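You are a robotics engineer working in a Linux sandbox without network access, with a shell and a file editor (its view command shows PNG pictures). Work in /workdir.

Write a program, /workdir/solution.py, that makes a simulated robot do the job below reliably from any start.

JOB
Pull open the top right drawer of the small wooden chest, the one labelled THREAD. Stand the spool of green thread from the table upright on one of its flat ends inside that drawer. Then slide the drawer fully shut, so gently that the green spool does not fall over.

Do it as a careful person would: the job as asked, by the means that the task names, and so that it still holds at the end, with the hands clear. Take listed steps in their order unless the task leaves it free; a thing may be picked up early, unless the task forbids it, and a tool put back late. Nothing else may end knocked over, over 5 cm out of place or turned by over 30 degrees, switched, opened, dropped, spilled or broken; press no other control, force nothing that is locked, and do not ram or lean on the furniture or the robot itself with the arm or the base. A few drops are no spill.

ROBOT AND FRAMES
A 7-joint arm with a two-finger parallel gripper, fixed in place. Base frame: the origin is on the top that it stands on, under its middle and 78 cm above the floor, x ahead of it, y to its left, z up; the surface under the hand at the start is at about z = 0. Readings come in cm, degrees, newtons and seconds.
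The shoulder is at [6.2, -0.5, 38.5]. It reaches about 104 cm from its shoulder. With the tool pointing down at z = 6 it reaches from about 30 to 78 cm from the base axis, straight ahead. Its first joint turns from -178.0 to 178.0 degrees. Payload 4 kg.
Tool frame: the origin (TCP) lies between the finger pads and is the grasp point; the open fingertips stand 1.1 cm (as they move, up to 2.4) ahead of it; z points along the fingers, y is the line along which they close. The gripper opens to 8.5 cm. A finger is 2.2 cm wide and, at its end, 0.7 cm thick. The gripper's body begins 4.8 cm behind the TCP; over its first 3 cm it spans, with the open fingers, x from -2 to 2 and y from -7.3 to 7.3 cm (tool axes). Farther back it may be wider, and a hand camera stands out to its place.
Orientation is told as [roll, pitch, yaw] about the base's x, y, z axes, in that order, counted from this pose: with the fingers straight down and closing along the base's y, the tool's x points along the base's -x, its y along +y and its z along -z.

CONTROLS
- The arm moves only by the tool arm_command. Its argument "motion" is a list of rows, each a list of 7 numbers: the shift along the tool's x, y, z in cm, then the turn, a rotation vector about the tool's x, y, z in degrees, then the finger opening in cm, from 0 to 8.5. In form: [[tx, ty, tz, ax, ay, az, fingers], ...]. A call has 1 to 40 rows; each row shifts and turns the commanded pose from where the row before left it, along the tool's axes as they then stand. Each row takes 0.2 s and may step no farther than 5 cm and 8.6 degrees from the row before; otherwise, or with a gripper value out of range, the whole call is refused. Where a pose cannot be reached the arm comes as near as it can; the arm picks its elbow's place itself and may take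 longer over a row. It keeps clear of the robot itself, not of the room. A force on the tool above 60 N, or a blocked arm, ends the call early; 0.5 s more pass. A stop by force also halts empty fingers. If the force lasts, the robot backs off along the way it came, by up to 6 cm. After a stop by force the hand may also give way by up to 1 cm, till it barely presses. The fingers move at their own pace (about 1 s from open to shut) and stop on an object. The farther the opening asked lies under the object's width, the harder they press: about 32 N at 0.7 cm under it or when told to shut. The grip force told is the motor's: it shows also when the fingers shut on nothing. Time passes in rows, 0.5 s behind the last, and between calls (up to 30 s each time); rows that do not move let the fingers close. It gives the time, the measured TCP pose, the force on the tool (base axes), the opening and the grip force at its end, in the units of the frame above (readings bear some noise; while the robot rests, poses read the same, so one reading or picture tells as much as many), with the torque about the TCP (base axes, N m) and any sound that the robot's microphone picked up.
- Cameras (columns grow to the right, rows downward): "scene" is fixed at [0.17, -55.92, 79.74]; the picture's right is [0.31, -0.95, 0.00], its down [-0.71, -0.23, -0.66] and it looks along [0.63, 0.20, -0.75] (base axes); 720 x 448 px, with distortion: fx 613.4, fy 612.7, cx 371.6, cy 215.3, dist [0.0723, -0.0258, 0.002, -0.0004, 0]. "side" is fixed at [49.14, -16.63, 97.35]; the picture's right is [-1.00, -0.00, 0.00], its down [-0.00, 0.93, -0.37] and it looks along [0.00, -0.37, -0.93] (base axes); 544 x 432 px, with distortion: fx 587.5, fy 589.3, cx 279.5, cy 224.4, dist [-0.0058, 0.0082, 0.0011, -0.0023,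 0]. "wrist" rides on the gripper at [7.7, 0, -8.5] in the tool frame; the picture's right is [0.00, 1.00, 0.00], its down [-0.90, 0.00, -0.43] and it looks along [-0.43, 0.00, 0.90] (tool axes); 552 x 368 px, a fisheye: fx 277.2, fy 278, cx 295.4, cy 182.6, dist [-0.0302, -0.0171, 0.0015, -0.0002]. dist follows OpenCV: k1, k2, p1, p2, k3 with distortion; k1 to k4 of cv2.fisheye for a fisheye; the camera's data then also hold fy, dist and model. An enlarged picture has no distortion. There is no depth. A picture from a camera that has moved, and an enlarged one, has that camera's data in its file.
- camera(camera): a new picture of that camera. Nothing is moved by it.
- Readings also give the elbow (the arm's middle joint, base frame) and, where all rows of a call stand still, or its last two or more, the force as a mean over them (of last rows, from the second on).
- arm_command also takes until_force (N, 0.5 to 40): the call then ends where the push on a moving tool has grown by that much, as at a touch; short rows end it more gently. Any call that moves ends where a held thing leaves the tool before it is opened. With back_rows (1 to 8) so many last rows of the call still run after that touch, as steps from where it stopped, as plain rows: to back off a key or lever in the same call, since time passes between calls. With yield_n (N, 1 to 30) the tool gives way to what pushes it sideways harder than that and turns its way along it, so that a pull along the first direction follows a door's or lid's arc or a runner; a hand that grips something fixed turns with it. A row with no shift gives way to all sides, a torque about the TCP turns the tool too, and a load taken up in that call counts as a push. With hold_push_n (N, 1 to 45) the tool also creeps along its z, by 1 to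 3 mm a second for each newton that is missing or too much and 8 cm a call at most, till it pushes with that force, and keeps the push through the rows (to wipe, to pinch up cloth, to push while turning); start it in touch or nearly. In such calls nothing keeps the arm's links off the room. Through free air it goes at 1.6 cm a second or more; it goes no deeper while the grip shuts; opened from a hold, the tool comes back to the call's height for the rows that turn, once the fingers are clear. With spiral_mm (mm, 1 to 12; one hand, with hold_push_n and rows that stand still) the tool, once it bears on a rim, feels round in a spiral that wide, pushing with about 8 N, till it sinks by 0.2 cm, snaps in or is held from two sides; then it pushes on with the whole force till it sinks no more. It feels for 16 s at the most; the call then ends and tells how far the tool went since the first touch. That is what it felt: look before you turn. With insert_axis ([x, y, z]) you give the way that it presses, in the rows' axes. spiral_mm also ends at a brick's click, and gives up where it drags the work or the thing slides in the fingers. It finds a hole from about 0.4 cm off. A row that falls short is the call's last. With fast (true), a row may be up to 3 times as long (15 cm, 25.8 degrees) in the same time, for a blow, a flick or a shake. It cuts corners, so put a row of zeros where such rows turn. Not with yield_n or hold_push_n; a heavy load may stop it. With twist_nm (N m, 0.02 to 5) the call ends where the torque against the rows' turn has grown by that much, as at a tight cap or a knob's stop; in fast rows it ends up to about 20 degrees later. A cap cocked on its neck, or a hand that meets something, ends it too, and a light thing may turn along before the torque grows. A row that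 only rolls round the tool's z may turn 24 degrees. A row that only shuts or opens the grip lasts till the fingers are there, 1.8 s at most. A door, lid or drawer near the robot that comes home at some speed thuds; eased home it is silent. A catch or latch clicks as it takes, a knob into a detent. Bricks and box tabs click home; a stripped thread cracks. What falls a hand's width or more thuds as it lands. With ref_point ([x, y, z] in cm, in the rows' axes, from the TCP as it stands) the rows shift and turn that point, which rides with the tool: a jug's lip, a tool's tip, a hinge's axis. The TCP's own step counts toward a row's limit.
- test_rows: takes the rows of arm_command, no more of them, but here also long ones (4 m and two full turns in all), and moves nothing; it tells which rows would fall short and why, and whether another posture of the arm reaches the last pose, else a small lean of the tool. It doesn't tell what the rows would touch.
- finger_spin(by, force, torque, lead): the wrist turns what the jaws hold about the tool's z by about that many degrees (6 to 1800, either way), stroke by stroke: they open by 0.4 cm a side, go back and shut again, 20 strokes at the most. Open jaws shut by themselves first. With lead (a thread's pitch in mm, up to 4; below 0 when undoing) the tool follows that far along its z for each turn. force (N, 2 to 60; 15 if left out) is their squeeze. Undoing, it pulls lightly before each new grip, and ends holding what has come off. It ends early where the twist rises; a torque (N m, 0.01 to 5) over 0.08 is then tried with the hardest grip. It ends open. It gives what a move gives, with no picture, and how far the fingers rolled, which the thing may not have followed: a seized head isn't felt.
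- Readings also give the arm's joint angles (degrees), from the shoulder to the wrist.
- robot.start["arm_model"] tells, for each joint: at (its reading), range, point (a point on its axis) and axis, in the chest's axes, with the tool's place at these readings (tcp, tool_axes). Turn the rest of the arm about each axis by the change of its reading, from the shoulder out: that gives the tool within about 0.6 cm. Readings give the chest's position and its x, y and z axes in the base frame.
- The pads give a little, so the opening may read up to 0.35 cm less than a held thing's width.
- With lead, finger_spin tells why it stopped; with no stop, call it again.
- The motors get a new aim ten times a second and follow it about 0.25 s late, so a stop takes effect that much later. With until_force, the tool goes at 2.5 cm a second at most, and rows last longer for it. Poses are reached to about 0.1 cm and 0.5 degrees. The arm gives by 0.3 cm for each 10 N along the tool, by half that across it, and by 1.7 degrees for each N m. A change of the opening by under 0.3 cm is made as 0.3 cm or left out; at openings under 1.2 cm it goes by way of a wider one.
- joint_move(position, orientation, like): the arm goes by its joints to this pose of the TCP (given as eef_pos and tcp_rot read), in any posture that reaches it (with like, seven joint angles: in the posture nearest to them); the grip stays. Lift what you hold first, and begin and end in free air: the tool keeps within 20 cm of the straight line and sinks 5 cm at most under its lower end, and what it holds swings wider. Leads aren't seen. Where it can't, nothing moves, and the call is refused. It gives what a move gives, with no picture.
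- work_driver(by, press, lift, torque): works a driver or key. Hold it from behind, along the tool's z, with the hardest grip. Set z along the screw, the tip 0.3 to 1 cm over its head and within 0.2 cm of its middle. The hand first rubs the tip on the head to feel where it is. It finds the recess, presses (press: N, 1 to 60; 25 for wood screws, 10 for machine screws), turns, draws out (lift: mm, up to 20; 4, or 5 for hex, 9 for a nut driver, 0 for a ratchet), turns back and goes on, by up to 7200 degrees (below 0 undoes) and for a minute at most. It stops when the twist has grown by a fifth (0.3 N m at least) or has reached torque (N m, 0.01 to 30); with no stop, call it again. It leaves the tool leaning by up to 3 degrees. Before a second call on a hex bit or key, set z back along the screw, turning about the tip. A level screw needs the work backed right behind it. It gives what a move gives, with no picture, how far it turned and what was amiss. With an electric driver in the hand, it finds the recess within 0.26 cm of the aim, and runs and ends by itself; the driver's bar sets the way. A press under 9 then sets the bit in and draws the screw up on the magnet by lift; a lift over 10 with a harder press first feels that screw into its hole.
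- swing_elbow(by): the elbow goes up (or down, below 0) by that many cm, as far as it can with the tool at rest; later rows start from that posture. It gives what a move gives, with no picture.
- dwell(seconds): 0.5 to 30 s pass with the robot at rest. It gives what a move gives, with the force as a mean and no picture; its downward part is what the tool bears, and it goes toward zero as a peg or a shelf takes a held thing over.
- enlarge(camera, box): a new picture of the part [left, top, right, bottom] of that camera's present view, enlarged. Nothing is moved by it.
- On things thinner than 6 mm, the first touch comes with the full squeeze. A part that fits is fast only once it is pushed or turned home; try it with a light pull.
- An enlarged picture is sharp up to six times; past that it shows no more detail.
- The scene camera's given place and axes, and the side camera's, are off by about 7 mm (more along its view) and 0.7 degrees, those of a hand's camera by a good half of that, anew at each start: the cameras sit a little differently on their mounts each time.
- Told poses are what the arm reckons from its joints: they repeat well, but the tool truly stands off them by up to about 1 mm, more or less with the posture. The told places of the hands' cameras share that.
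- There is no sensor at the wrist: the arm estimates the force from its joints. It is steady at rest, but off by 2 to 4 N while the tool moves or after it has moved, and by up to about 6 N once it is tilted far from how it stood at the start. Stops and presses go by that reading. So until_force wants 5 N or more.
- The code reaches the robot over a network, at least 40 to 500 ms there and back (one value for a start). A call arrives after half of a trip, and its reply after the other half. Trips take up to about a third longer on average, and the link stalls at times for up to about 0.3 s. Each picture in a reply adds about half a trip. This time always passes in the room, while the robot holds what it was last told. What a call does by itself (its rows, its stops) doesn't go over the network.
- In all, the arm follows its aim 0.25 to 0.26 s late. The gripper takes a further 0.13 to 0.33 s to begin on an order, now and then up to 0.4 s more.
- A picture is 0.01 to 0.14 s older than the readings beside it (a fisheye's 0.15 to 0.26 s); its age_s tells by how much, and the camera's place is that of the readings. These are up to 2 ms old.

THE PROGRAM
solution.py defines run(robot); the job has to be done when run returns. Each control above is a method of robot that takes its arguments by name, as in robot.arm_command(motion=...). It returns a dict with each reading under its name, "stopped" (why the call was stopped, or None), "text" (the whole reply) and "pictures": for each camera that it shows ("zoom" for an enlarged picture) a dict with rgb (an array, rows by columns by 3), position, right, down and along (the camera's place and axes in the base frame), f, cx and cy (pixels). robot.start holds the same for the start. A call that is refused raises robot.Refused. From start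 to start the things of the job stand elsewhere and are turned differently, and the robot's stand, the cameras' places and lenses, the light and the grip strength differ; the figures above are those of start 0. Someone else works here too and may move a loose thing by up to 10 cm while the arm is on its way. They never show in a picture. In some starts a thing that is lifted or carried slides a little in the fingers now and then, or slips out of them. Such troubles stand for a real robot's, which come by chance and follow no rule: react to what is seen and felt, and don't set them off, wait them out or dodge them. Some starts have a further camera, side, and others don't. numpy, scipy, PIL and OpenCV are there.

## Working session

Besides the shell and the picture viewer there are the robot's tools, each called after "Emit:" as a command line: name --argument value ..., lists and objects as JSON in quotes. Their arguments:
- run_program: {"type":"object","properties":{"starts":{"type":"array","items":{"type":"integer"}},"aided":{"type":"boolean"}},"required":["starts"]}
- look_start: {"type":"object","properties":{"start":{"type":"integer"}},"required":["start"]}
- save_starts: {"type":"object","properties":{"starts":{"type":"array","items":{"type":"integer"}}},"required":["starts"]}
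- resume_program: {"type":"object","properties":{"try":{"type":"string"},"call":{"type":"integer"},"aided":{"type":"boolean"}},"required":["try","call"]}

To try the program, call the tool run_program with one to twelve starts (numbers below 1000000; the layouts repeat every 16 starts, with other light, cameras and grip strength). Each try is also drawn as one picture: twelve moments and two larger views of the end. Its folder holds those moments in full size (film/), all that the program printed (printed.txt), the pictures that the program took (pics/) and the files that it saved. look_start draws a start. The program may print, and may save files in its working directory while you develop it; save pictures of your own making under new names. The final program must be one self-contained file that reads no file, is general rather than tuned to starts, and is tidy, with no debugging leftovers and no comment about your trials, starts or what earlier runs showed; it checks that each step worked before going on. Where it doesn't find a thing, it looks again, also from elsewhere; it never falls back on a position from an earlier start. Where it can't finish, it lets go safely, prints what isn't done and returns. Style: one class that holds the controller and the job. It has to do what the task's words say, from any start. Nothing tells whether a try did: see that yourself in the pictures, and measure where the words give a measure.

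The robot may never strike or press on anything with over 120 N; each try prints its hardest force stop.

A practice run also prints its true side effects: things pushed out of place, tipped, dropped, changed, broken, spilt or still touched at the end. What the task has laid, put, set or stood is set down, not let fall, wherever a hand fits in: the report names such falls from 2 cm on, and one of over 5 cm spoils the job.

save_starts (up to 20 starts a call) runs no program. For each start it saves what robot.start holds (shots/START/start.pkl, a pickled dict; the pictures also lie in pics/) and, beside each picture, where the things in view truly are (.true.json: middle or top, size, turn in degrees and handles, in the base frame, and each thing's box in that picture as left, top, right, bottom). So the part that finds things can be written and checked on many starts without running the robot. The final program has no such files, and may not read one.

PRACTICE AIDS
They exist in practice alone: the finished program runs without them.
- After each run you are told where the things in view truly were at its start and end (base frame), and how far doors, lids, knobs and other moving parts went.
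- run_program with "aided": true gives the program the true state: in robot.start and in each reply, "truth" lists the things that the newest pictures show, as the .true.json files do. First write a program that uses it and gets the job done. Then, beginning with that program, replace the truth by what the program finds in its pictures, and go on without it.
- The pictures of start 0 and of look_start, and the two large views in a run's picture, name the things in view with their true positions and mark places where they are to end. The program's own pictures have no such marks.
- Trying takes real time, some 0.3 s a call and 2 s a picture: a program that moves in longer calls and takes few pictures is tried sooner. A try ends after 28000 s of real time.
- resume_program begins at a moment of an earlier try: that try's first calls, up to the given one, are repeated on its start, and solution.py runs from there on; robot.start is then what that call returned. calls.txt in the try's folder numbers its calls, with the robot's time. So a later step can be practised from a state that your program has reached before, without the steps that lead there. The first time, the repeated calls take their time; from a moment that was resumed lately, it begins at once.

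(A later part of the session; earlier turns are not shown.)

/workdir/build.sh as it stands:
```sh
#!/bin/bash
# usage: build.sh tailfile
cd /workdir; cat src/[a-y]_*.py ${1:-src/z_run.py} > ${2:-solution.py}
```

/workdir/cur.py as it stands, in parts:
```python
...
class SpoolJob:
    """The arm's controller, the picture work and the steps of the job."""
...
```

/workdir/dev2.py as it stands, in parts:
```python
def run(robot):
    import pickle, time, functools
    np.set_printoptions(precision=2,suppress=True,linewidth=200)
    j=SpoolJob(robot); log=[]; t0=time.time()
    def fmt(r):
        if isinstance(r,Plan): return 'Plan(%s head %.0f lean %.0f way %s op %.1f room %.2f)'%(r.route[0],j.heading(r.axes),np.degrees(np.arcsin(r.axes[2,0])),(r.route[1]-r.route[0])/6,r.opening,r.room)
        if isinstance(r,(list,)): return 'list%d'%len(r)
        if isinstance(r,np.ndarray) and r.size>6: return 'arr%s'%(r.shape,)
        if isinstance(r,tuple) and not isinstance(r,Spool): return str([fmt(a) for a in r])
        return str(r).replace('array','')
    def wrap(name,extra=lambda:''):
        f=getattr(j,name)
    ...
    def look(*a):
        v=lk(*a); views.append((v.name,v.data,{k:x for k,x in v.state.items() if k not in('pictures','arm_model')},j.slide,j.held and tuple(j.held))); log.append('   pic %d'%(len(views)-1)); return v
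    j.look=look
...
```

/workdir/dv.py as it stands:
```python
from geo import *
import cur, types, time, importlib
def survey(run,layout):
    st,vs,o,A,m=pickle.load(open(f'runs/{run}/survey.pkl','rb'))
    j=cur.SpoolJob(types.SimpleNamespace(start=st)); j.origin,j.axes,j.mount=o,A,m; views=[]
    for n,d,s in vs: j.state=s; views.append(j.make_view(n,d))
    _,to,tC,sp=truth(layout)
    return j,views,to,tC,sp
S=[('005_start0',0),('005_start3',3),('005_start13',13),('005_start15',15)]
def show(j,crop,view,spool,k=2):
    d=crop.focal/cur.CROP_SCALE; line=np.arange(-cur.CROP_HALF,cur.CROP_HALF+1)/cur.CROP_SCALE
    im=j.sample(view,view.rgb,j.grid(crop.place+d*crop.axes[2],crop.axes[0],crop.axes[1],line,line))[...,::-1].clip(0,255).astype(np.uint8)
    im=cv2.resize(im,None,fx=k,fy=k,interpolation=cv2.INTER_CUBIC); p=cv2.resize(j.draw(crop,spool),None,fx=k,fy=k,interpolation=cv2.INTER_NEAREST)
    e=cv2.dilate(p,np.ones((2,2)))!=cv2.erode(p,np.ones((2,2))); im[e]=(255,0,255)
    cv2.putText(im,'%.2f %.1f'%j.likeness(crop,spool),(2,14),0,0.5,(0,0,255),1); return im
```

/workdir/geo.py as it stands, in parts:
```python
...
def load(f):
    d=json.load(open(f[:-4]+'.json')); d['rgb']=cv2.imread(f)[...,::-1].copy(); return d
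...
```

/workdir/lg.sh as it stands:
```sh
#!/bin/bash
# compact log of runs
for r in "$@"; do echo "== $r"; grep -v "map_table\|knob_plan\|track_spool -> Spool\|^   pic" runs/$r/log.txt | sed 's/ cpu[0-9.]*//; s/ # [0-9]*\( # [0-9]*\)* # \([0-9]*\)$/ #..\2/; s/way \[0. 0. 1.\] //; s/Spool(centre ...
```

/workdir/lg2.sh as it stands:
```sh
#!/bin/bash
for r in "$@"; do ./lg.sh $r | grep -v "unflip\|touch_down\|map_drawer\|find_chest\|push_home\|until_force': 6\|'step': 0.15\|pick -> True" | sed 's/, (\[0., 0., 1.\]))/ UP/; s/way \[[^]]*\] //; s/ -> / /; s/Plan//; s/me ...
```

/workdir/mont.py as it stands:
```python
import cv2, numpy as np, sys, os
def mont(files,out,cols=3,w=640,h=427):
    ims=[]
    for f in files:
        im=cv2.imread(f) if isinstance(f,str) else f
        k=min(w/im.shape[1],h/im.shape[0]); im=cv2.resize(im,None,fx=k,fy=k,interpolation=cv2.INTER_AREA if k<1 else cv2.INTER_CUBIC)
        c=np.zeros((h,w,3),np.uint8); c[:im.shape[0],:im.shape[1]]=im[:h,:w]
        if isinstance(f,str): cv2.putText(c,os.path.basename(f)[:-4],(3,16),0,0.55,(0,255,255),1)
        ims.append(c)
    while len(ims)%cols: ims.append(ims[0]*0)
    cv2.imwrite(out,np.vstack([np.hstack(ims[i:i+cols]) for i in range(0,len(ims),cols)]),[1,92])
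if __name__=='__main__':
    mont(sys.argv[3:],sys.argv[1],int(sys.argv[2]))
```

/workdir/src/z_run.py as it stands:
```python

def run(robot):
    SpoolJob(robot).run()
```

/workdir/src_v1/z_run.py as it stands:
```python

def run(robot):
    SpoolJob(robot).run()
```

Emit:
run_program --starts '[28,44,60]'

```text
start 28: the program ran to its end; ended at 159 s after 78 calls; force stops 0; side effects: none; picture: runs/013_start28/film.png
truly, at the start (base frame, cm): thread drawer middle [-1.3, -82.9, 9.1], slid to 0.0 (shut 0.0, open 10.5); thread spool middle [-1.3, -69.1, 2.2], turned 165.0 degrees; black birthday card middle [-18.4, -42.5, 0.6], its own corners [[-13.6, -40.3, 0.6], [-21.6, -38.3, 0.6], [-23.2, -44.7, 0.6], [-15.2, -46.7, 0.6]], 100% lying open; left clip middle [-9.9, -31.6, 4.2], turned to 62.0 degrees (shut 0.0, open 95.0); right clip middle [-19.5, -27.8, 3.6], turned to 96.0 degrees (shut 0.0, open 95.0); champagne powder tub middle [-14.6, -29.7, 2.7], turned 158.0 degrees; buttons tub left clip middle [-37.4, -47.3, 4.1], turned to -0.0 degrees (shut 0.0, open 95.0); buttons tub lid middle [-40.3, -50.2, 3.9], turned -135.0 degrees; green dandelion panel middle [-2.8, -49.6, 0.7], its own corners [[3.8, -47.8, 0.7], [-2.0, -42.8, 0.7], [-9.4, -51.5, 0.7], [-3.6, -56.5, 0.7]], 100% lying open; flower mug sticker middle [-1.7, -46.7, 0.8], turned 135.0 degrees; floral paper panel middle [-2.6, -49.6, 0.7], its own corners [[5.5, -47.5, 0.6], [-2.4, -41.3, 0.6], [-10.6, -51.8, 0.7], [-2.8, -58.0, 0.7]], 100% lying open; white tape roll middle [-29.3, -60.5, 0.7], turned 135.0 degrees; white card layer middle [-4.3, -56.4, 0.6], its own corners [[3.9, -53.0, 0.7], [-5.5, -47.7, 0.6], [-12.4, -59.8, 0.6], [-3.0, -65.2, 0.6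]], 100% lying open; buttons clip tub middle [-40.3, -50.2, 2.1], turned -135.0 degrees; buttons tub right clip middle [-43.2, -53.1, 4.1], turned to -0.0 degrees (shut 0.0, open 95.0); pink tape roll middle [-23.0, -66.8, 0.7], turned 135.0 degrees
truly, at the end (base frame, cm): thread drawer middle [-1.3, -82.9, 9.1], slid to 0.0 (shut 0.0, open 10.5); thread spool middle [-0.6, -82.3, 9.9], turned 81.0 degrees; glue stick middle [19.8, -72.1, 4.9], turned 135.0 degrees; ink blending tool middle [15.2, -66.8, 3.4], turned 135.0 degrees; sage ink lid middle [18.7, -56.9, 1.3], turned 140.0 degrees; coral ink lid middle [26.9, -65.1, 1.3], turned 131.0 degrees; clips drawer middle [7.7, -92.0, 9.1], slid to 0.0 (shut 0.0, open 10.5); sage ink pad middle [18.7, -56.9, 0.8], turned 140.0 degrees; coral ink pad middle [26.9, -65.1, 0.8], turned 131.0 degrees; spare drawer middle [-1.3, -82.9, 2.5], slid to 0.0 (shut 0.0, open 10.5); wish stamp middle [12.4, -51.4, 0.8], turned 135.0 degrees; tags drawer middle [7.7, -92.0, 2.5], slid to 0.0 (shut 0.0, open 10.5); white card layer middle [-4.3, -56.4, 0.6], its own corners [[3.9, -53.0, 0.7], [-5.5, -47.7, 0.6], [-12.4, -59.8, 0.6], [-3.0, -65.2, 0.6]], 100% lying open; marker pen middle [30.7, -82.4, 0.9], turned 130.0 degrees; clear stamp sheet middle [11.2, -47.7, 0.6], turned 159.0 degrees; spare gift tag middle [4.6, -91.4, 1.1], its own corners [[4.9, -87.8, 1.1], [0.0, -92.8, 1.1], [3.3, -96.0, 1.1], [8.2, -91.1, 1.1]], 100% lying open
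truly, parts that move: thread drawer slides from 0 (shut) to 105 (open) mm: 0 at the start, 0 to 98.9 on the way, 0 at the end; left clip turns from 0 (shut) to 95 (open) degrees: 62 at the start, 62 to 62 on the way, 62 at the end; right clip turns from 0 (shut) to 95 (open) degrees: 96 at the start, 96 to 96 on the way, 96 at the end; buttons tub left clip turns from 0 (shut) to 95 (open) degrees: -0 at the start, -0 to -0 on the way, -0 at the end; buttons tub right clip turns from 0 (shut) to 95 (open) degrees: -0 at the start, -0 to -0 on the way, -0 at the end; clips drawer slides from 0 (shut) to 105 (open) mm: 0 at the start, 0 to 0 on the way, 0 at the end; spare drawer slides from 0 (shut) to 105 (open) mm: 0 at the start, 0 to 0 on the way, 0 at the end; tags drawer slides from 0 (shut) to 105 (open) mm: 0 at the start, 0 to 0 on the way, 0 at the end
The green spool stands in the THREAD drawer, and the drawer is shut.

start 44: the program ran to its end; ended at 153 s after 73 calls; force stops 0; side effects: none; picture: runs/013_start44/film.png
truly, at the start (base frame, cm): thread drawer middle [-1.3, -82.9, 9.1], slid to 0.0 (shut 0.0, open 10.5); thread spool middle [-1.3, -69.1, 2.2], turned 165.0 degrees; thread drawer top [-2.6, -84.2, 7.7], turned 135.0 degrees; blank black card middle [26.2, -49.5, 0.0], its own corners [[31.4, -49.8, 0.0], [25.3, -44.3, 0.0], [20.9, -49.2, 0.0], [27.0, -54.7, 0.0]], 100% lying open; thank you stamp middle [15.5, -43.8, 0.8], turned 135.0 degrees; love stamp middle [14.8, -45.7, 0.8], turned 135.0 degrees; hello stamp middle [14.3, -48.0, 0.8], turned 135.0 degrees; sage ink lid middle [18.7, -56.9, 1.3], turned 140.0 degrees; sage ink pad middle [18.7, -56.9, 0.8], turned 140.0 degrees; wish stamp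 middle [12.4, -51.4, 0.8], turned 135.0 degrees; second dandelion stamp middle [11.2, -43.7, 0.8], turned 135.0 degrees; clear stamp sheet middle [11.2, -47.7, 0.6], turned 159.0 degrees; big dandelion stamp middle [9.9, -42.3, 0.8], turned 135.0 degrees; blank cream card middle [34.3, -57.6, 0.0], its own corners [[39.7, -58.9, 0.0], [33.8, -52.1, 0.0], [28.9, -56.4, 0.0], [34.8, -63.2, 0.0]], 100% lying open; coral ink lid middle [26.9, -65.1, 1.3], turned 131.0 degrees; thread spool middle [47.4, -51.6, 2.2], turned 135.0 degrees
truly, at the end (base frame, cm): thread drawer middle [-1.3, -82.9, 9.1], slid to -0.0 (shut 0.0, open 10.5); thread spool middle [-1.3, -82.8, 9.9], turned 110.0 degrees; clips drawer middle [7.7, -92.0, 9.1], slid to 0.0 (shut 0.0, open 10.5); glue stick middle [19.8, -72.1, 4.9], turned 135.0 degrees; spare drawer middle [-1.3, -82.9, 2.5], slid to 0.0 (shut 0.0, open 10.5); ink blending tool middle [15.2, -66.8, 3.4], turned 135.0 degrees; tags drawer middle [7.7, -92.0, 2.5], slid to 0.0 (shut 0.0, open 10.5); pen pot middle [-16.3, -75.0, 4.9], turned 135.0 degrees; sage ink lid middle [18.7, -56.9, 1.3], turned 140.0 degrees; white card layer middle [-4.3, -56.4, 0.6], its own corners [[3.9, -53.0, 0.7], [-5.5, -47.7, 0.6], [-12.4, -59.8, 0.6], [-3.0, -65.2, 0.6]], 100% lying open; buttons drawer middle [16.8, -101.0, 9.1], slid to 0.0 (shut 0.0, open 10.5); coral ink lid middle [26.9, -65.1, 1.3], turned 131.0 degrees; sage ink pad middle [18.7, -56.9, 0.8], turned 140.0 degrees; coral ink pad middle [26.9, -65.1, 0.8], turned 131.0 degrees; large ivory card sheet middle [24.5, -90.7, 0.0], its own corners [[37.1, -93.4, 0.0], [21.8, -78.1, 0.0], [11.9, -88.0, 0.0], [27.2, -103.3, 0.0]], 100% lying open; wish stamp middle [12.4, -51.4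, 0.8], turned 135.0 degrees
truly, parts that move: thread drawer slides from 0 (shut) to 105 (open) mm: 0 at the start, 0 to 98.7 on the way, -0 at the end; clips drawer slides from 0 (shut) to 105 (open) mm: 0 at the start, 0 to 0 on the way, 0 at the end; spare drawer slides from 0 (shut) to 105 (open) mm: 0 at the start, 0 to 0 on the way, 0 at the end; tags drawer slides from 0 (shut) to 105 (open) mm: 0 at the start, 0 to 0 on the way, 0 at the end; buttons drawer slides from 0 (shut) to 105 (open) mm: 0 at the start, 0 to 0 on the way, 0 at the end
The green spool stands in the THREAD drawer, and the drawer is shut.

start 60: the program ran to its end; ended at 223 s after 109 calls; force stops 0; side effects: none; picture: runs/013_start60/film.png
truly, at the start (base frame, cm): thread drawer middle [-1.3, -82.9, 9.1], slid to 0.0 (shut 0.0, open 10.5); thread spool middle [-1.3, -69.1, 2.2], turned 165.0 degrees; puffball stamp middle [7.0, -47.0, 0.8], turned 135.0 degrees; green dandelion panel middle [-2.8, -49.6, 0.7], its own corners [[3.8, -47.8, 0.7], [-2.0, -42.8, 0.7], [-9.4, -51.5, 0.7], [-3.6, -56.5, 0.7]], 100% lying open; flower mug sticker middle [-1.7, -46.7, 0.8], turned 135.0 degrees; floral paper panel middle [-2.6, -49.6, 0.7], its own corners [[5.5, -47.5, 0.6], [-2.4, -41.3, 0.6], [-10.6, -51.8, 0.7], [-2.8, -58.0, 0.7]], 100% lying open; white card layer middle [-4.3, -56.4, 0.6], its own corners [[3.9, -53.0, 0.7], [-5.5, -47.7, 0.6], [-12.4, -59.8, 0.6], [-3.0, -65.2, 0.6]], 100% lying open; wish stamp middle [12.4, -51.4, 0.8], turned 135.0 degrees; clear stamp sheet middle [11.2, -47.7, 0.6], turned 159.0 degrees; second dandelion stamp middle [11.2, -43.7, 0.8], turned 135.0 degrees; big dandelion stamp middle [9.9, -42.3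, 0.8], turned 135.0 degrees; hello stamp middle [14.3, -48.0, 0.8], turned 135.0 degrees; dandelion seed stamp middle [9.8, -40.6, 0.8], turned 135.0 degrees; love stamp middle [14.8, -45.7, 0.8], turned 135.0 degrees; sage ink lid middle [18.7, -56.9, 1.3], turned 140.0 degrees; ink blending tool middle [15.2, -66.8, 3.4], turned 135.0 degrees
truly, at the end (base frame, cm): thread drawer middle [-1.3, -82.9, 9.1], slid to 0.0 (shut 0.0, open 10.5); thread spool middle [-0.7, -82.3, 9.9], turned -174.0 degrees; clips drawer middle [7.7, -92.0, 9.1], slid to 0.0 (shut 0.0, open 10.5); glue stick middle [19.8, -72.1, 4.9], turned 135.0 degrees; spare drawer middle [-1.3, -82.9, 2.5], slid to 0.0 (shut 0.0, open 10.5); ink blending tool middle [15.2, -66.8, 3.4], turned 135.0 degrees; tags drawer middle [7.7, -92.0, 2.5], slid to 0.0 (shut 0.0, open 10.5); spare gift tag middle [4.6, -91.4, 1.1], its own corners [[4.9, -87.8, 1.1], [0.0, -92.8, 1.1], [3.3, -96.0, 1.1], [8.2, -91.1, 1.1]], 100% lying open; pen pot middle [-16.3, -75.0, 4.9], turned 135.0 degrees; spare gift tag middle [8.3, -95.1, 1.1], its own corners [[8.6, -91.5, 1.1], [3.7, -96.4, 1.1], [6.9, -99.7, 1.1], [11.9, -94.8, 1.1]], 100% lying open; button middle [13.4, -100.2, 7.9], turned -25.0 degrees; sage ink lid middle [18.7, -56.9, 1.3], turned 140.0 degrees; white card layer middle [-4.3, -56.4, 0.6], its own corners [[3.9, -53.0, 0.7], [-5.5, -47.7, 0.6], [-12.4, -59.8, 0.6], [-3.0, -65.2, 0.6]], 100% lying open; buttons drawer middle [16.8, -101.0, 9.1], slid to 0.0 (shut 0.0, open 10.5); coral ink lid middle [26.9, -65.1, 1.3], turned 131.0 degrees; sage ink pad middle [18.7, -56.9, 0.8], turned 140.0 degrees
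truly, parts that move: thread drawer slides from 0 (shut) to 105 (open) mm: 0 at the start, 0 to 100.2 on the way, 0 at the end; spare drawer slides from 0 (shut) to 105 (open) mm: 0 at the start, 0 to 0 on the way, 0 at the end; clips drawer slides from 0 (shut) to 105 (open) mm: 0 at the start, 0 to 0 on the way, 0 at the end; tags drawer slides from 0 (shut) to 105 (open) mm: 0 at the start, 0 to 0 on the way, 0 at the end; buttons drawer slides from 0 (shut) to 105 (open) mm: 0 at the start, 0 to 0 on the way, 0 at the end
The green spool stands in the THREAD drawer, and the drawer is shut.
```

```bash
cd /workdir; ./lg2.sh 013_start28 013_start44 013_start60
```

```text
== 013_start28
30s slide True 0.00
30s spot_spool ([-9.83, 3.96, 2.15]) UP 
30s plan_grasp ([-9.81 4.15 4.42] head 84 lean 20 op 5.0 room 1.84) 
54s slide True 9.86 # 7
82s still_held True ([-0.8, 0. , 2.2]), ([ 0.44, -0. , -0.9 ]))
82s plan_in_drawer ([-0. 5.3 12.17] head 91 lean 26 op 4.1 room 0.77) # 12
88s still_held True ([-0.84, 0. , 2.29]), ([ 0.44, -0. , -0.9 ]))
103s release [0.08 5.11 9.78] #..16
126s spot_spool ([0.03, 5.1 , 9.85]) UP 
154s slide False 0.00 # 20
158s slide True 0.00
== 013_start44
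20s slide True 0.00
20s spot_spool ([-9.88, 4.02, 2.15]) UP 
20s plan_grasp ([-9.86 4.21 4.42] head 84 lean 20 op 5.0 room 1.93) 
45s slide True 9.89 # 7
73s still_held True ([-0.72, 0. , 1.97]), ([ 0.44, 0. , -0.9 ]))
73s plan_in_drawer ([-0.11 4.48 11.93] head 120 lean 26 op 4.2 room 0.53) # 12
79s still_held True ([-0.79, 0. , 2.1 ]), ([ 0.44, 0. , -0.9 ]))
95s release [0.1 4.25 9.8 ] #..16
124s spot_spool ([-0.1 , 4.21, 9.85]) UP 
151s slide True 0.00
== 013_start60
30s slide True 0.00
30s spot_spool ([-9.84, 3.98, 2.15]) UP 
30s plan_grasp ([-9.82 4.17 4.42] head 84 lean 20 op 5.0 room 1.85) # 6
57s still_held True ([-0.69, 0. , 2.24]), ([ 0.34, 0. , -0.94]))
57s plan_on_table ([-9.72 16.51 4.49] head 92 lean 20 op 4.2 room 2.00) # 10
61s still_held True ([-0.64, 0. , 2.1 ]), ([ 0.34, 0. , -0.94]))
80s release [-9.63 16.32 2.24] #..14
99s spot_spool ([-9.73, 16.35, 2.15]) UP 
99s plan_grasp ([-9.73 16.54 4.42] head 92 lean 20 op 5.0 room 2.00) 
123s slide True 10.02 # 17
150s still_held True ([-0.62, 0. , 2.03]), ([ 0.34, -0. , -0.94]))
150s plan_in_drawer ([-0.03 5.33 11.97] head 106 lean 20 op 4.2 room 0.74) # 22
155s still_held True ([-0.72, 0. , 2.32]), ([ 0.34, 0. , -0.94]))
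170s release [0.08 5.22 9.75] #..26
194s spot_spool ([-0.01, 5.22, 9.85]) UP 
221s slide True 0.00
```

View /workdir/runs/013_start28/film.png

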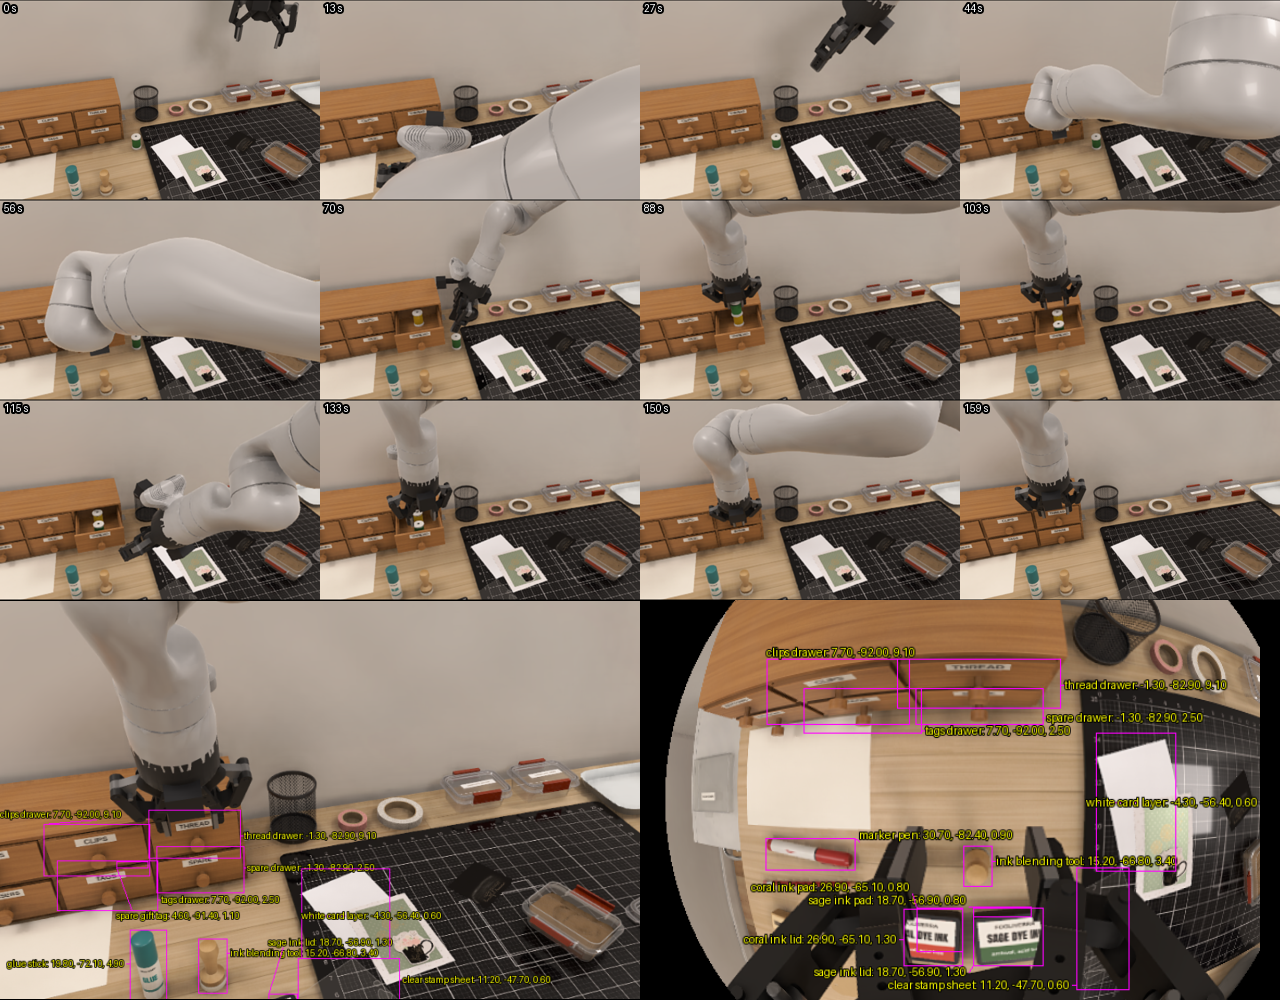

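```bash
cd /workdir; cut -c1-150 runs/010_start28/calls.txt | head -70; cat runs/010_start28/printed.txt | head -30
```

```text
1 5.4 s arm_command
2 5.6 s camera
3 7.3 s arm_command
4 7.5 s camera
5 10.0 s arm_command
6 10.2 s camera
7 13.3 s arm_command
8 13.5 s camera
9 16.6 s arm_command
10 16.7 s camera
11 19.3 s arm_command
12 27.0 s joint_move
13 30.2 s arm_command
14 30.3 s camera
15 37.5 s arm_command
16 40.2 s arm_command
17 40.4 s camera
18 45.2 s arm_command
19 45.4 s camera
20 49.0 s arm_command
21 49.1 s camera
22 51.1 s arm_command
23 53.1 s arm_command
24 55.8 s arm_command
25 57.0 s arm_command
26 57.2 s camera
27 58.6 s arm_command
28 59.8 s arm_command
29 64.5 s arm_command
30 67.3 s arm_command
31 71.3 s arm_command
32 72.6 s arm_command
33 74.4 s arm_command
34 76.5 s arm_command
35 79.2 s arm_command
36 82.3 s arm_command
37 82.4 s camera
38 85.0 s arm_command
39 85.2 s camera
40 88.4 s arm_command
41 88.5 s camera
42 91.1 s arm_command
43 91.3 s camera
44 93.9 s arm_command
45 95.5 s joint_move
46 98.5 s arm_command
47 98.7 s camera
48 105.0 s arm_command
49 106.3 s arm_command
50 106.4 s camera
51 108.8 s arm_command
52 108.9 s camera
53 111.3 s arm_command
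54 111.5 s camera
55 113.7 s arm_command
56 114.9 s arm_command
57 115.1 s camera
58 117.2 s arm_command
59 118.5 s arm_command
60 118.6 s camera
wide from 10
Spool(centre=array([-9.87914368,  4.012127  ,  2.15      ]), axis=array([0., 0., 1.])) 15
20 [-133.   52.  -29.   84.   -9.   36.   74.]
```

```bash
cd /workdir; python3 - <<'E'
import pickle,numpy as np
d=pickle.load(open('runs/013_start28/views.pkl','rb'))[0]
am={k:np.array(v).tolist() for k,v in d['arm_model'].items()}
s=open('dev2.py').read()
s=s.replace("    j=SpoolJob(robot);","""    print(list(robot.start))
    robot.start.setdefault('arm_model',{k:np.array(v) for k,v in %r.items()})
    robot.start['pictures']={**robot.start.get('pictures',{}),**robot.camera(camera='scene')['pictures']}
    j=SpoolJob(robot);"""%am)
open('dev5.py','w').write(s)
E
./build.sh dev5.py; python3 -c "import solution"
```

```text
(no output)
```

Emit:
resume_program --try "010_start28" --call 47

```text
start 28: the program ran to its end; ended at 321 s after 114 calls; force stops 0; side effects: none; picture: runs/014_start28/film.png
truly, at the start (base frame, cm): thread drawer middle [-1.3, -82.9, 9.1], slid to 0.0 (shut 0.0, open 10.5); thread spool middle [-1.3, -69.1, 2.2], turned 165.0 degrees; black birthday card middle [-18.4, -42.5, 0.6], its own corners [[-13.6, -40.3, 0.6], [-21.6, -38.3, 0.6], [-23.2, -44.7, 0.6], [-15.2, -46.7, 0.6]], 100% lying open; left clip middle [-9.9, -31.6, 4.2], turned to 62.0 degrees (shut 0.0, open 95.0); right clip middle [-19.5, -27.8, 3.6], turned to 96.0 degrees (shut 0.0, open 95.0); champagne powder tub middle [-14.6, -29.7, 2.7], turned 158.0 degrees; buttons tub left clip middle [-37.4, -47.3, 4.1], turned to -0.0 degrees (shut 0.0, open 95.0); buttons tub lid middle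 [-40.3, -50.2, 3.9], turned -135.0 degrees; green dandelion panel middle [-2.8, -49.6, 0.7], its own corners [[3.8, -47.8, 0.7], [-2.0, -42.8, 0.7], [-9.4, -51.5, 0.7], [-3.6, -56.5, 0.7]], 100% lying open; flower mug sticker middle [-1.7, -46.7, 0.8], turned 135.0 degrees; floral paper panel middle [-2.6, -49.6, 0.7], its own corners [[5.5, -47.5, 0.6], [-2.4, -41.3, 0.6], [-10.6, -51.8, 0.7], [-2.8, -58.0, 0.7]], 100% lying open; white tape roll middle [-29.3, -60.5, 0.7], turned 135.0 degrees; white card layer middle [-4.3, -56.4, 0.6], its own corners [[3.9, -53.0, 0.7], [-5.5, -47.7, 0.6], [-12.4, -59.8, 0.6], [-3.0, -65.2, 0.6]], 100% lying open; buttons clip tub middle [-40.3, -50.2, 2.1], turned -135.0 degrees; buttons tub right clip middle [-43.2, -53.1, 4.1], turned to -0.0 degrees (shut 0.0, open 95.0); pink tape roll middle [-23.0, -66.8, 0.7], turned 135.0 degrees
truly, at the end (base frame, cm): thread drawer middle [-1.3, -82.9, 9.1], slid to 0.0 (shut 0.0, open 10.5); thread spool middle [-0.6, -82.3, 9.9], turned 96.0 degrees; clips drawer middle [7.7, -92.0, 9.1], slid to 0.0 (shut 0.0, open 10.5); glue stick middle [19.8, -72.1, 4.9], turned 135.0 degrees; spare drawer middle [-1.3, -82.9, 2.5], slid to 0.0 (shut 0.0, open 10.5); ink blending tool middle [15.2, -66.8, 3.4], turned 135.0 degrees; tags drawer middle [7.7, -92.0, 2.5], slid to 0.0 (shut 0.0, open 10.5); spare gift tag middle [4.6, -91.4, 1.1], its own corners [[4.9, -87.8, 1.1], [0.0, -92.8, 1.1], [3.3, -96.0, 1.1], [8.2, -91.1, 1.1]], 100% lying open; spare gift tag middle [8.3, -95.1, 1.1], its own corners [[8.6, -91.5, 1.1], [3.7, -96.4, 1.1], [6.9, -99.7, 1.1], [11.9, -94.8, 1.1]], 100% lying open; pen pot middle [-16.3, -75.0, 4.9], turned 135.0 degrees; sage ink lid middle [18.7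, -56.9, 1.3], turned 140.0 degrees; buttons drawer middle [16.8, -101.0, 9.1], slid to 0.0 (shut 0.0, open 10.5); white card layer middle [-4.3, -56.4, 0.6], its own corners [[3.9, -53.0, 0.7], [-5.5, -47.7, 0.6], [-12.4, -59.8, 0.6], [-3.0, -65.2, 0.6]], 100% lying open; coral ink lid middle [26.9, -65.1, 1.3], turned 131.0 degrees; sage ink pad middle [18.7, -56.9, 0.8], turned 140.0 degrees; coral ink pad middle [26.9, -65.1, 0.8], turned 131.0 degrees
truly, parts that move: thread drawer slides from 0 (shut) to 105 (open) mm: 0 at the start, 0 to 99.5 on the way, 0 at the end; left clip turns from 0 (shut) to 95 (open) degrees: 62 at the start, 62 to 62 on the way, 62 at the end; right clip turns from 0 (shut) to 95 (open) degrees: 96 at the start, 96 to 96 on the way, 96 at the end; buttons tub left clip turns from 0 (shut) to 95 (open) degrees: -0 at the start, -0 to -0 on the way, -0 at the end; buttons tub right clip turns from 0 (shut) to 95 (open) degrees: -0 at the start, -0 to -0 on the way, -0 at the end; spare drawer slides from 0 (shut) to 105 (open) mm: 0 at the start, 0 to 0 on the way, 0 at the end; clips drawer slides from 0 (shut) to 105 (open) mm: 0 at the start, 0 to 0 on the way, 0 at the end; tags drawer slides from 0 (shut) to 105 (open) mm: 0 at the start, 0 to 0 on the way, 0 at the end
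['stopped', 'text', 'time', 'eef_pos', 'tcp_rot', 'force', 'wrist_torque', 'gripper_width', 'finger_force', 'joint angles', 'elbow', 'chest position', 'chest axes', 'taken', 'pictures', 'arm_model']
The green spool stands in the THREAD drawer, and the drawer is shut.
```

```bash
cd /workdir; ./lg2.sh 014_start28
```

```text
== 014_start28
121s slide True 0.03
121s spot_spool ([-9.86, 3.99, 2.15]) UP 
121s plan_grasp ([-9.85 4.18 4.42] head 84 lean 20 op 5.0 room 1.89) 
145s slide True 9.99 # 7
173s still_held True ([-0.49, 0. , 1.78]), ([ 0.44, -0. , -0.9 ]))
173s plan_in_drawer None 
173s plan_on_table ([-9.74 16.73 3.96] head 92 lean 26 op 4.2 room 2.00) # 12
179s still_held True ([-0.62, -0. , 2.05]), ([ 0.44, -0. , -0.9 ]))
200s release [-9.71 16.36 2.21] #..16
222s spot_spool ([-9.77, 16.39, 2.15]) UP 
222s plan_grasp ([-9.78 16.58 4.42] head 92 lean 20 op 5.0 room 2.00) 
222s plan_grasp ([-9.78 16.58 4.42] head 92 lean 20 op 5.0 room 2.00) # 19
248s still_held True ([-0.62, 0. , 2.13]), ([ 0.34, 0. , -0.94]))
248s plan_in_drawer ([-0.04 5.34 12.06] head 106 lean 20 op 4.1 room 0.82) # 23
253s still_held True ([-0.62, 0. , 2.13]), ([ 0.34, 0. , -0.94]))
268s release [0.08 5.21 9.92] #..27
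291s spot_spool ([0.01, 5.2 , 9.85]) UP 
319s slide True 0.00
```

View /workdir/runs/014_start28/film.png

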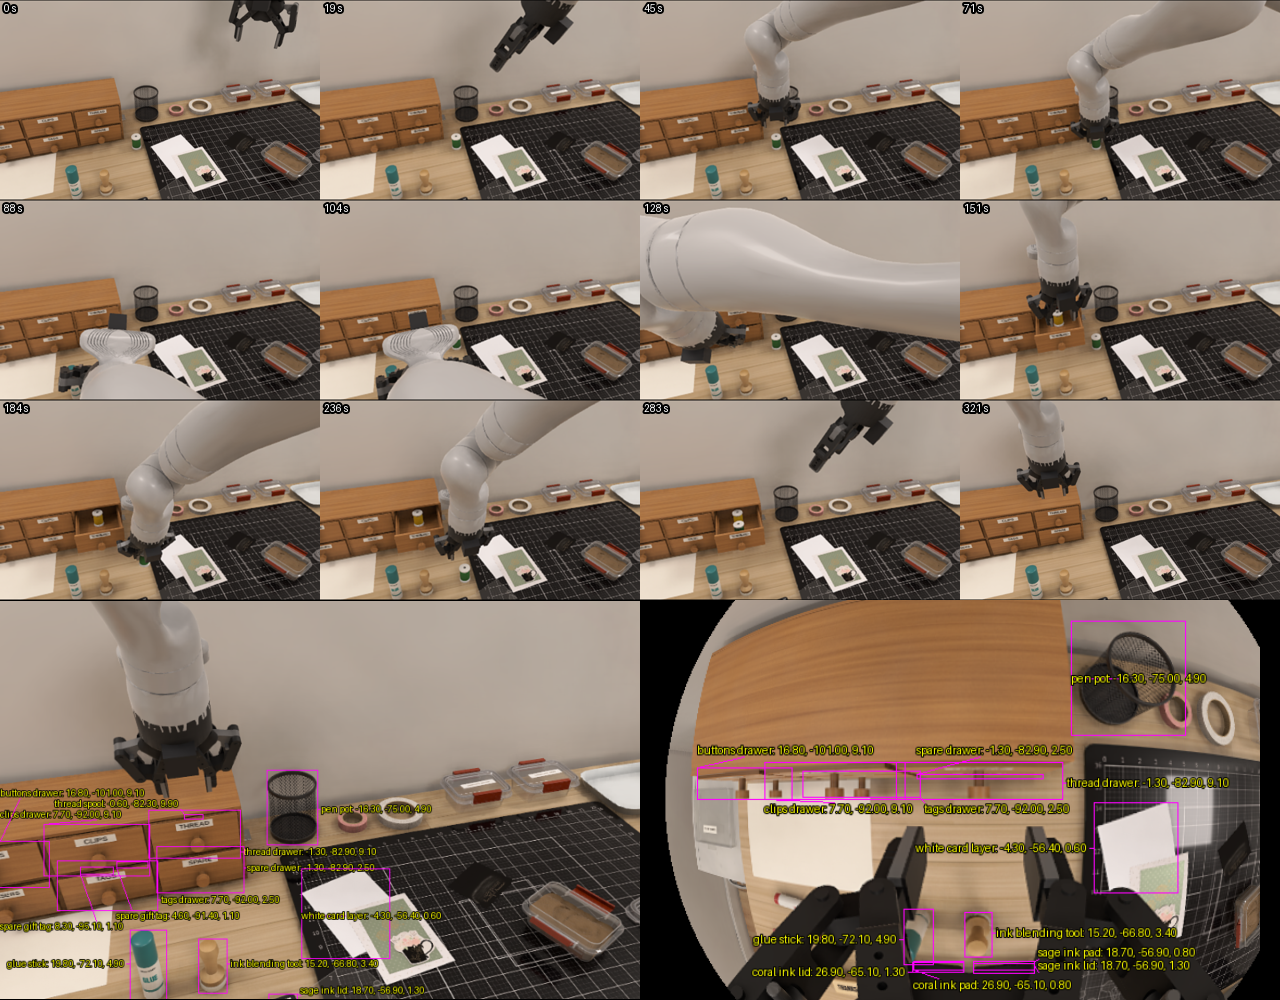

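```bash
cd /workdir; ls -d runs/*start28; for r in runs/00*_start28; do ./lg2.sh $(basename $r) | head -14; cut -c1-100 $r/calls.txt | sed -n 20,50p | tr '\n' ';'; done
```

```text
runs/009_start28
runs/010_start28
runs/013_start28
runs/014_start28
== 009_start28
30s slide True 0.05
30s spot_spool ([-9.83, 4. , 2.15]) UP 
30s plan_grasp ([-9.81 4.18 4.42] head 85 lean 20 op 5.0 room 1.83) 
30s plan_grasp ([-10.01 4.06 4.42] head 160 lean 20 op 5.0 room 0.66) # 6
46s track_spool None 
49s pick False #..11
69s spot_spool ([-9.47, -5.43, 2.15]) UP 
69s plan_grasp None #..16
92s spot_spool ([-9.48, -5.45, 2.15]) UP 
92s plan_grasp None #..21
115s spot_spool ([-9.52, -5.4 , 2.15]) UP 
115s plan_grasp None #..26
138s spot_spool ([-9.5 , -5.4 , 2.15]) UP 
20 49.3 s arm_command;21 52.3 s arm_command;22 52.5 s camera;23 55.0 s arm_command;24 55.2 s camera;25 58.3 s arm_command;26 58.5 s camera;27 61.0 s arm_command;28 61.1 s camera;29 63.9 s arm_command;30 65.5 s joint_move;31 68.6 s arm_command;32 68.8 s camera;33 75.5 s arm_command;34 75.6 s camera;35 78.2 s arm_command;36 78.3 s camera;37 81.5 s arm_command;38 81.6 s camera;39 84.1 s arm_command;40 84.3 s camera;41 87.0 s arm_command;42 88.9 s joint_move;43 91.9 s arm_command;44 92.0 s camera;45 97.8 s arm_command;46 98.0 s camera;47 100.5 s arm_command;48 100.7 s camera;49 103.9 s arm_command;50 104.0 s camera;
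```

Emit:
resume_program --try "009_start28" --call 22

```text
start 28: the program ran to its end; ended at 500 s after 185 calls; force stops 0; side effects: none; picture: runs/015_start28/film.png
truly, at the start (base frame, cm): thread drawer middle [-1.3, -82.9, 9.1], slid to 0.0 (shut 0.0, open 10.5); thread spool middle [-1.3, -69.1, 2.2], turned 165.0 degrees; black birthday card middle [-18.4, -42.5, 0.6], its own corners [[-13.6, -40.3, 0.6], [-21.6, -38.3, 0.6], [-23.2, -44.7, 0.6], [-15.2, -46.7, 0.6]], 100% lying open; left clip middle [-9.9, -31.6, 4.2], turned to 62.0 degrees (shut 0.0, open 95.0); right clip middle [-19.5, -27.8, 3.6], turned to 96.0 degrees (shut 0.0, open 95.0); champagne powder tub middle [-14.6, -29.7, 2.7], turned 158.0 degrees; buttons tub left clip middle [-37.4, -47.3, 4.1], turned to -0.0 degrees (shut 0.0, open 95.0); buttons tub lid middle [-40.3, -50.2, 3.9], turned -135.0 degrees; green dandelion panel middle [-2.8, -49.6, 0.7], its own corners [[3.8, -47.8, 0.7], [-2.0, -42.8, 0.7], [-9.4, -51.5, 0.7], [-3.6, -56.5, 0.7]], 100% lying open; flower mug sticker middle [-1.7, -46.7, 0.8], turned 135.0 degrees; floral paper panel middle [-2.6, -49.6, 0.7], its own corners [[5.5, -47.5, 0.6], [-2.4, -41.3, 0.6], [-10.6, -51.8, 0.7], [-2.8, -58.0, 0.7]], 100% lying open; white tape roll middle [-29.3, -60.5, 0.7], turned 135.0 degrees; white card layer middle [-4.3, -56.4, 0.6], its own corners [[3.9, -53.0, 0.7], [-5.5, -47.7, 0.6], [-12.4, -59.8, 0.6], [-3.0, -65.2, 0.6]], 100% lying open; buttons clip tub middle [-40.3, -50.2, 2.1], turned -135.0 degrees; buttons tub right clip middle [-43.2, -53.1, 4.1], turned to -0.0 degrees (shut 0.0, open 95.0); pink tape roll middle [-23.0, -66.8, 0.7], turned 135.0 degrees
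truly, at the end (base frame, cm): thread drawer middle [-1.3, -82.9, 9.1], slid to 0.0 (shut 0.0, open 10.5); thread spool middle [-7.7, -75.9, 2.2], turned 166.0 degrees; glue stick middle [19.8, -72.1, 4.9], turned 135.0 degrees; ink blending tool middle [15.2, -66.8, 3.4], turned 135.0 degrees; coral ink lid middle [26.9, -65.1, 1.3], turned 131.0 degrees; coral ink pad middle [26.9, -65.1, 0.8], turned 131.0 degrees; sage ink lid middle [18.7, -56.9, 1.3], turned 140.0 degrees; sage ink pad middle [18.7, -56.9, 0.8], turned 140.0 degrees; thanks wood stamp middle [35.7, -71.8, 1.3], turned 141.0 degrees; wish stamp middle [12.4, -51.4, 0.8], turned 135.0 degrees; blank cream card middle [34.3, -57.6, 0.0], its own corners [[39.7, -58.9, 0.0], [33.8, -52.1, 0.0], [28.9, -56.4, 0.0], [34.8, -63.2, 0.0]], 100% lying open; blank black card middle [26.2, -49.5, 0.0], its own corners [[31.4, -49.8, 0.0], [25.3, -44.3, 0.0], [20.9, -49.2, 0.0], [27.0, -54.7, 0.0]], 100% lying open; marker pen middle [30.7, -82.4, 0.9], turned 130.0 degrees; pencil middle [34.5, -80.0, 0.4], turned 141.0 degrees; clear stamp sheet middle [11.2, -47.7, 0.6], turned 159.0 degrees; kraft gift tag middle [42.8, -65.4, 0.0], its own corners [[46.4, -65.5, 0.0], [41.1, -60.9, 0.0], [38.1, -64.4, 0.0], [43.4, -69.0, 0.0]], 100% lying open
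truly, parts that move: thread drawer slides from 0 (shut) to 105 (open) mm: 0 at the start, 0 to 0 on the way, 0 at the end; left clip turns from 0 (shut) to 95 (open) degrees: 62 at the start, 62 to 62 on the way, 62 at the end; right clip turns from 0 (shut) to 95 (open) degrees: 96 at the start, 96 to 96 on the way, 96 at the end; buttons tub left clip turns from 0 (shut) to 95 (open) degrees: -0 at the start, -0 to -0 on the way, -0 at the end; buttons tub right clip turns from 0 (shut) to 95 (open) degrees: -0 at the start, -0 to -0 on the way, -0 at the end; spare drawer slides from 0 (shut) to 105 (open) mm: 0 at the start, 0 to 0 on the way, 0 at the end; clips drawer slides from 0 (shut) to 105 (open) mm: 0 at the start, 0 to 0 on the way, 0 at the end; tags drawer slides from 0 (shut) to 105 (open) mm: 0 at the start, 0 to 0 on the way, 0 at the end
['stopped', 'text', 'time', 'eef_pos', 'tcp_rot', 'force', 'wrist_torque', 'gripper_width', 'finger_force', 'joint angles', 'elbow', 'chest position', 'chest axes', 'taken', 'pictures', 'arm_model']
Not done: opening the drawer, standing the green spool in it and shutting it (the green spool could not be stood in the drawer).
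```

```bash
cd /workdir; ./lg2.sh 015_start28 | head -30; cat t_map.py | head -30; cat dv.py | grep -n "def show" -A14
```

```text
== 015_start28
74s slide True 0.04
74s spot_spool ([-9.51, -5.45, 2.15]) UP 
74s plan_grasp None #..9
107s spot_spool ([-9.51, -5.39, 2.15]) UP 
107s plan_grasp None #..14
134s spot_spool ([-9.53, -5.46, 2.15]) UP 
134s plan_grasp None #..19
165s spot_spool ([-9.52, -5.43, 2.15]) UP 
165s plan_grasp None #..24
194s spot_spool ([-9.51, -5.48, 2.15]) UP 
194s plan_grasp None #..29
224s spot_spool ([-9.49, -5.43, 2.15]) UP 
224s plan_grasp None #..34
253s spot_spool ([-9.47, -5.45, 2.15]) UP 
253s plan_grasp None #..39
284s spot_spool ([-9.48, -5.47, 2.15]) UP 
284s plan_grasp None #..44
314s spot_spool ([-9.51, -5.46, 2.15]) UP 
314s plan_grasp None #..49
343s spot_spool ([-9.54, -5.45, 2.15]) UP 
343s plan_grasp None #..54
372s spot_spool None # 56
372s spot_spool ([-9.58, -5.36, 2.15]) UP #..61
390s spot_spool ([-9.48, -5.4 , 2.15]) UP 
390s plan_grasp None #..65
429s spot_spool ([-9.52, -5.42, 2.15]) UP 
429s plan_grasp None #..70
460s spot_spool ([-9.53, -5.45, 2.15]) UP 
460s plan_grasp None #..75
from dv import *
from mont import mont
def topview(j,view,tops,bare,s,R=(-22,22,-4,28),k=14):
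    xs=np.arange(R[1],R[0],-1/k); ys=np.arange(R[2],R[3],1/k)
    im=j.sample(view,view.rgb,j.grid([0,0,0],cur.ALONG,cur.OUT,xs,ys))[...,::-1].clip(0,255).astype(np.uint8).copy()
    P=lambda p:(int((R[1]-p[0])*k),int((p[1]-R[2])*k))
    for p in bare: cv2.circle(im,P(p),1,(255,0,0),-1)
    for p in tops[np.argsort(tops[:,2])]: cv2.circle(im,P(p),2,(int(255*(p[2]>8.2)),int(max(255-40*p[2],0)),255),-1)
    if s: cv2.circle(im,P(s.centre),int(1.4*k),(0,255,0),1)
    return im
if __name__=='__main__':
  ims=[]
  for r,l in S:
    j,v,o,C,sp=survey(r,l); j.fit_chest(v,1.5); j.fit_chest(v,0.8); s=j.spot_spool(v); j.map_table(v,s); tops,bare=j.clutter,j.bare; print('near spool',np.linalg.norm((tops-s.centre)[:,:2],axis=1).min().round(1))
    ims.append(topview(j,v[-1],tops,bare,s))
    for n,c in (('glue',(7.3,16.9)),('blend',(0.4,17.3))):
        t=tops[np.linalg.norm(tops[:,:2]-c,axis=1)<2.5]; h=t[t[:,2]>t[:,2].max()-1.6]; print(l,n,len(t),t[:,2].max(),h[:,:2].min(0),h[:,:2].max(0))
  mont(ims,'view/m.jpg',2,616,448)
10:def show(j,crop,view,spool,k=2):
11-    d=crop.focal/cur.CROP_SCALE; line=np.arange(-cur.CROP_HALF,cur.CROP_HALF+1)/cur.CROP_SCALE
12-    im=j.sample(view,view.rgb,j.grid(crop.place+d*crop.axes[2],crop.axes[0],crop.axes[1],line,line))[...,::-1].clip(0,255).astype(np.uint8)
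13-    im=cv2.resize(im,None,fx=k,fy=k,interpolation=cv2.INTER_CUBIC); p=cv2.resize(j.draw(crop,spool),None,fx=k,fy=k,interpolation=cv2.INTER_NEAREST)
14-    e=cv2.dilate(p,np.ones((2,2)))!=cv2.erode(p,np.ones((2,2))); im[e]=(255,0,255)
15-    cv2.putText(im,'%.2f %.1f'%j.likeness(crop,spool),(2,14),0,0.5,(0,0,255),1); return im
```

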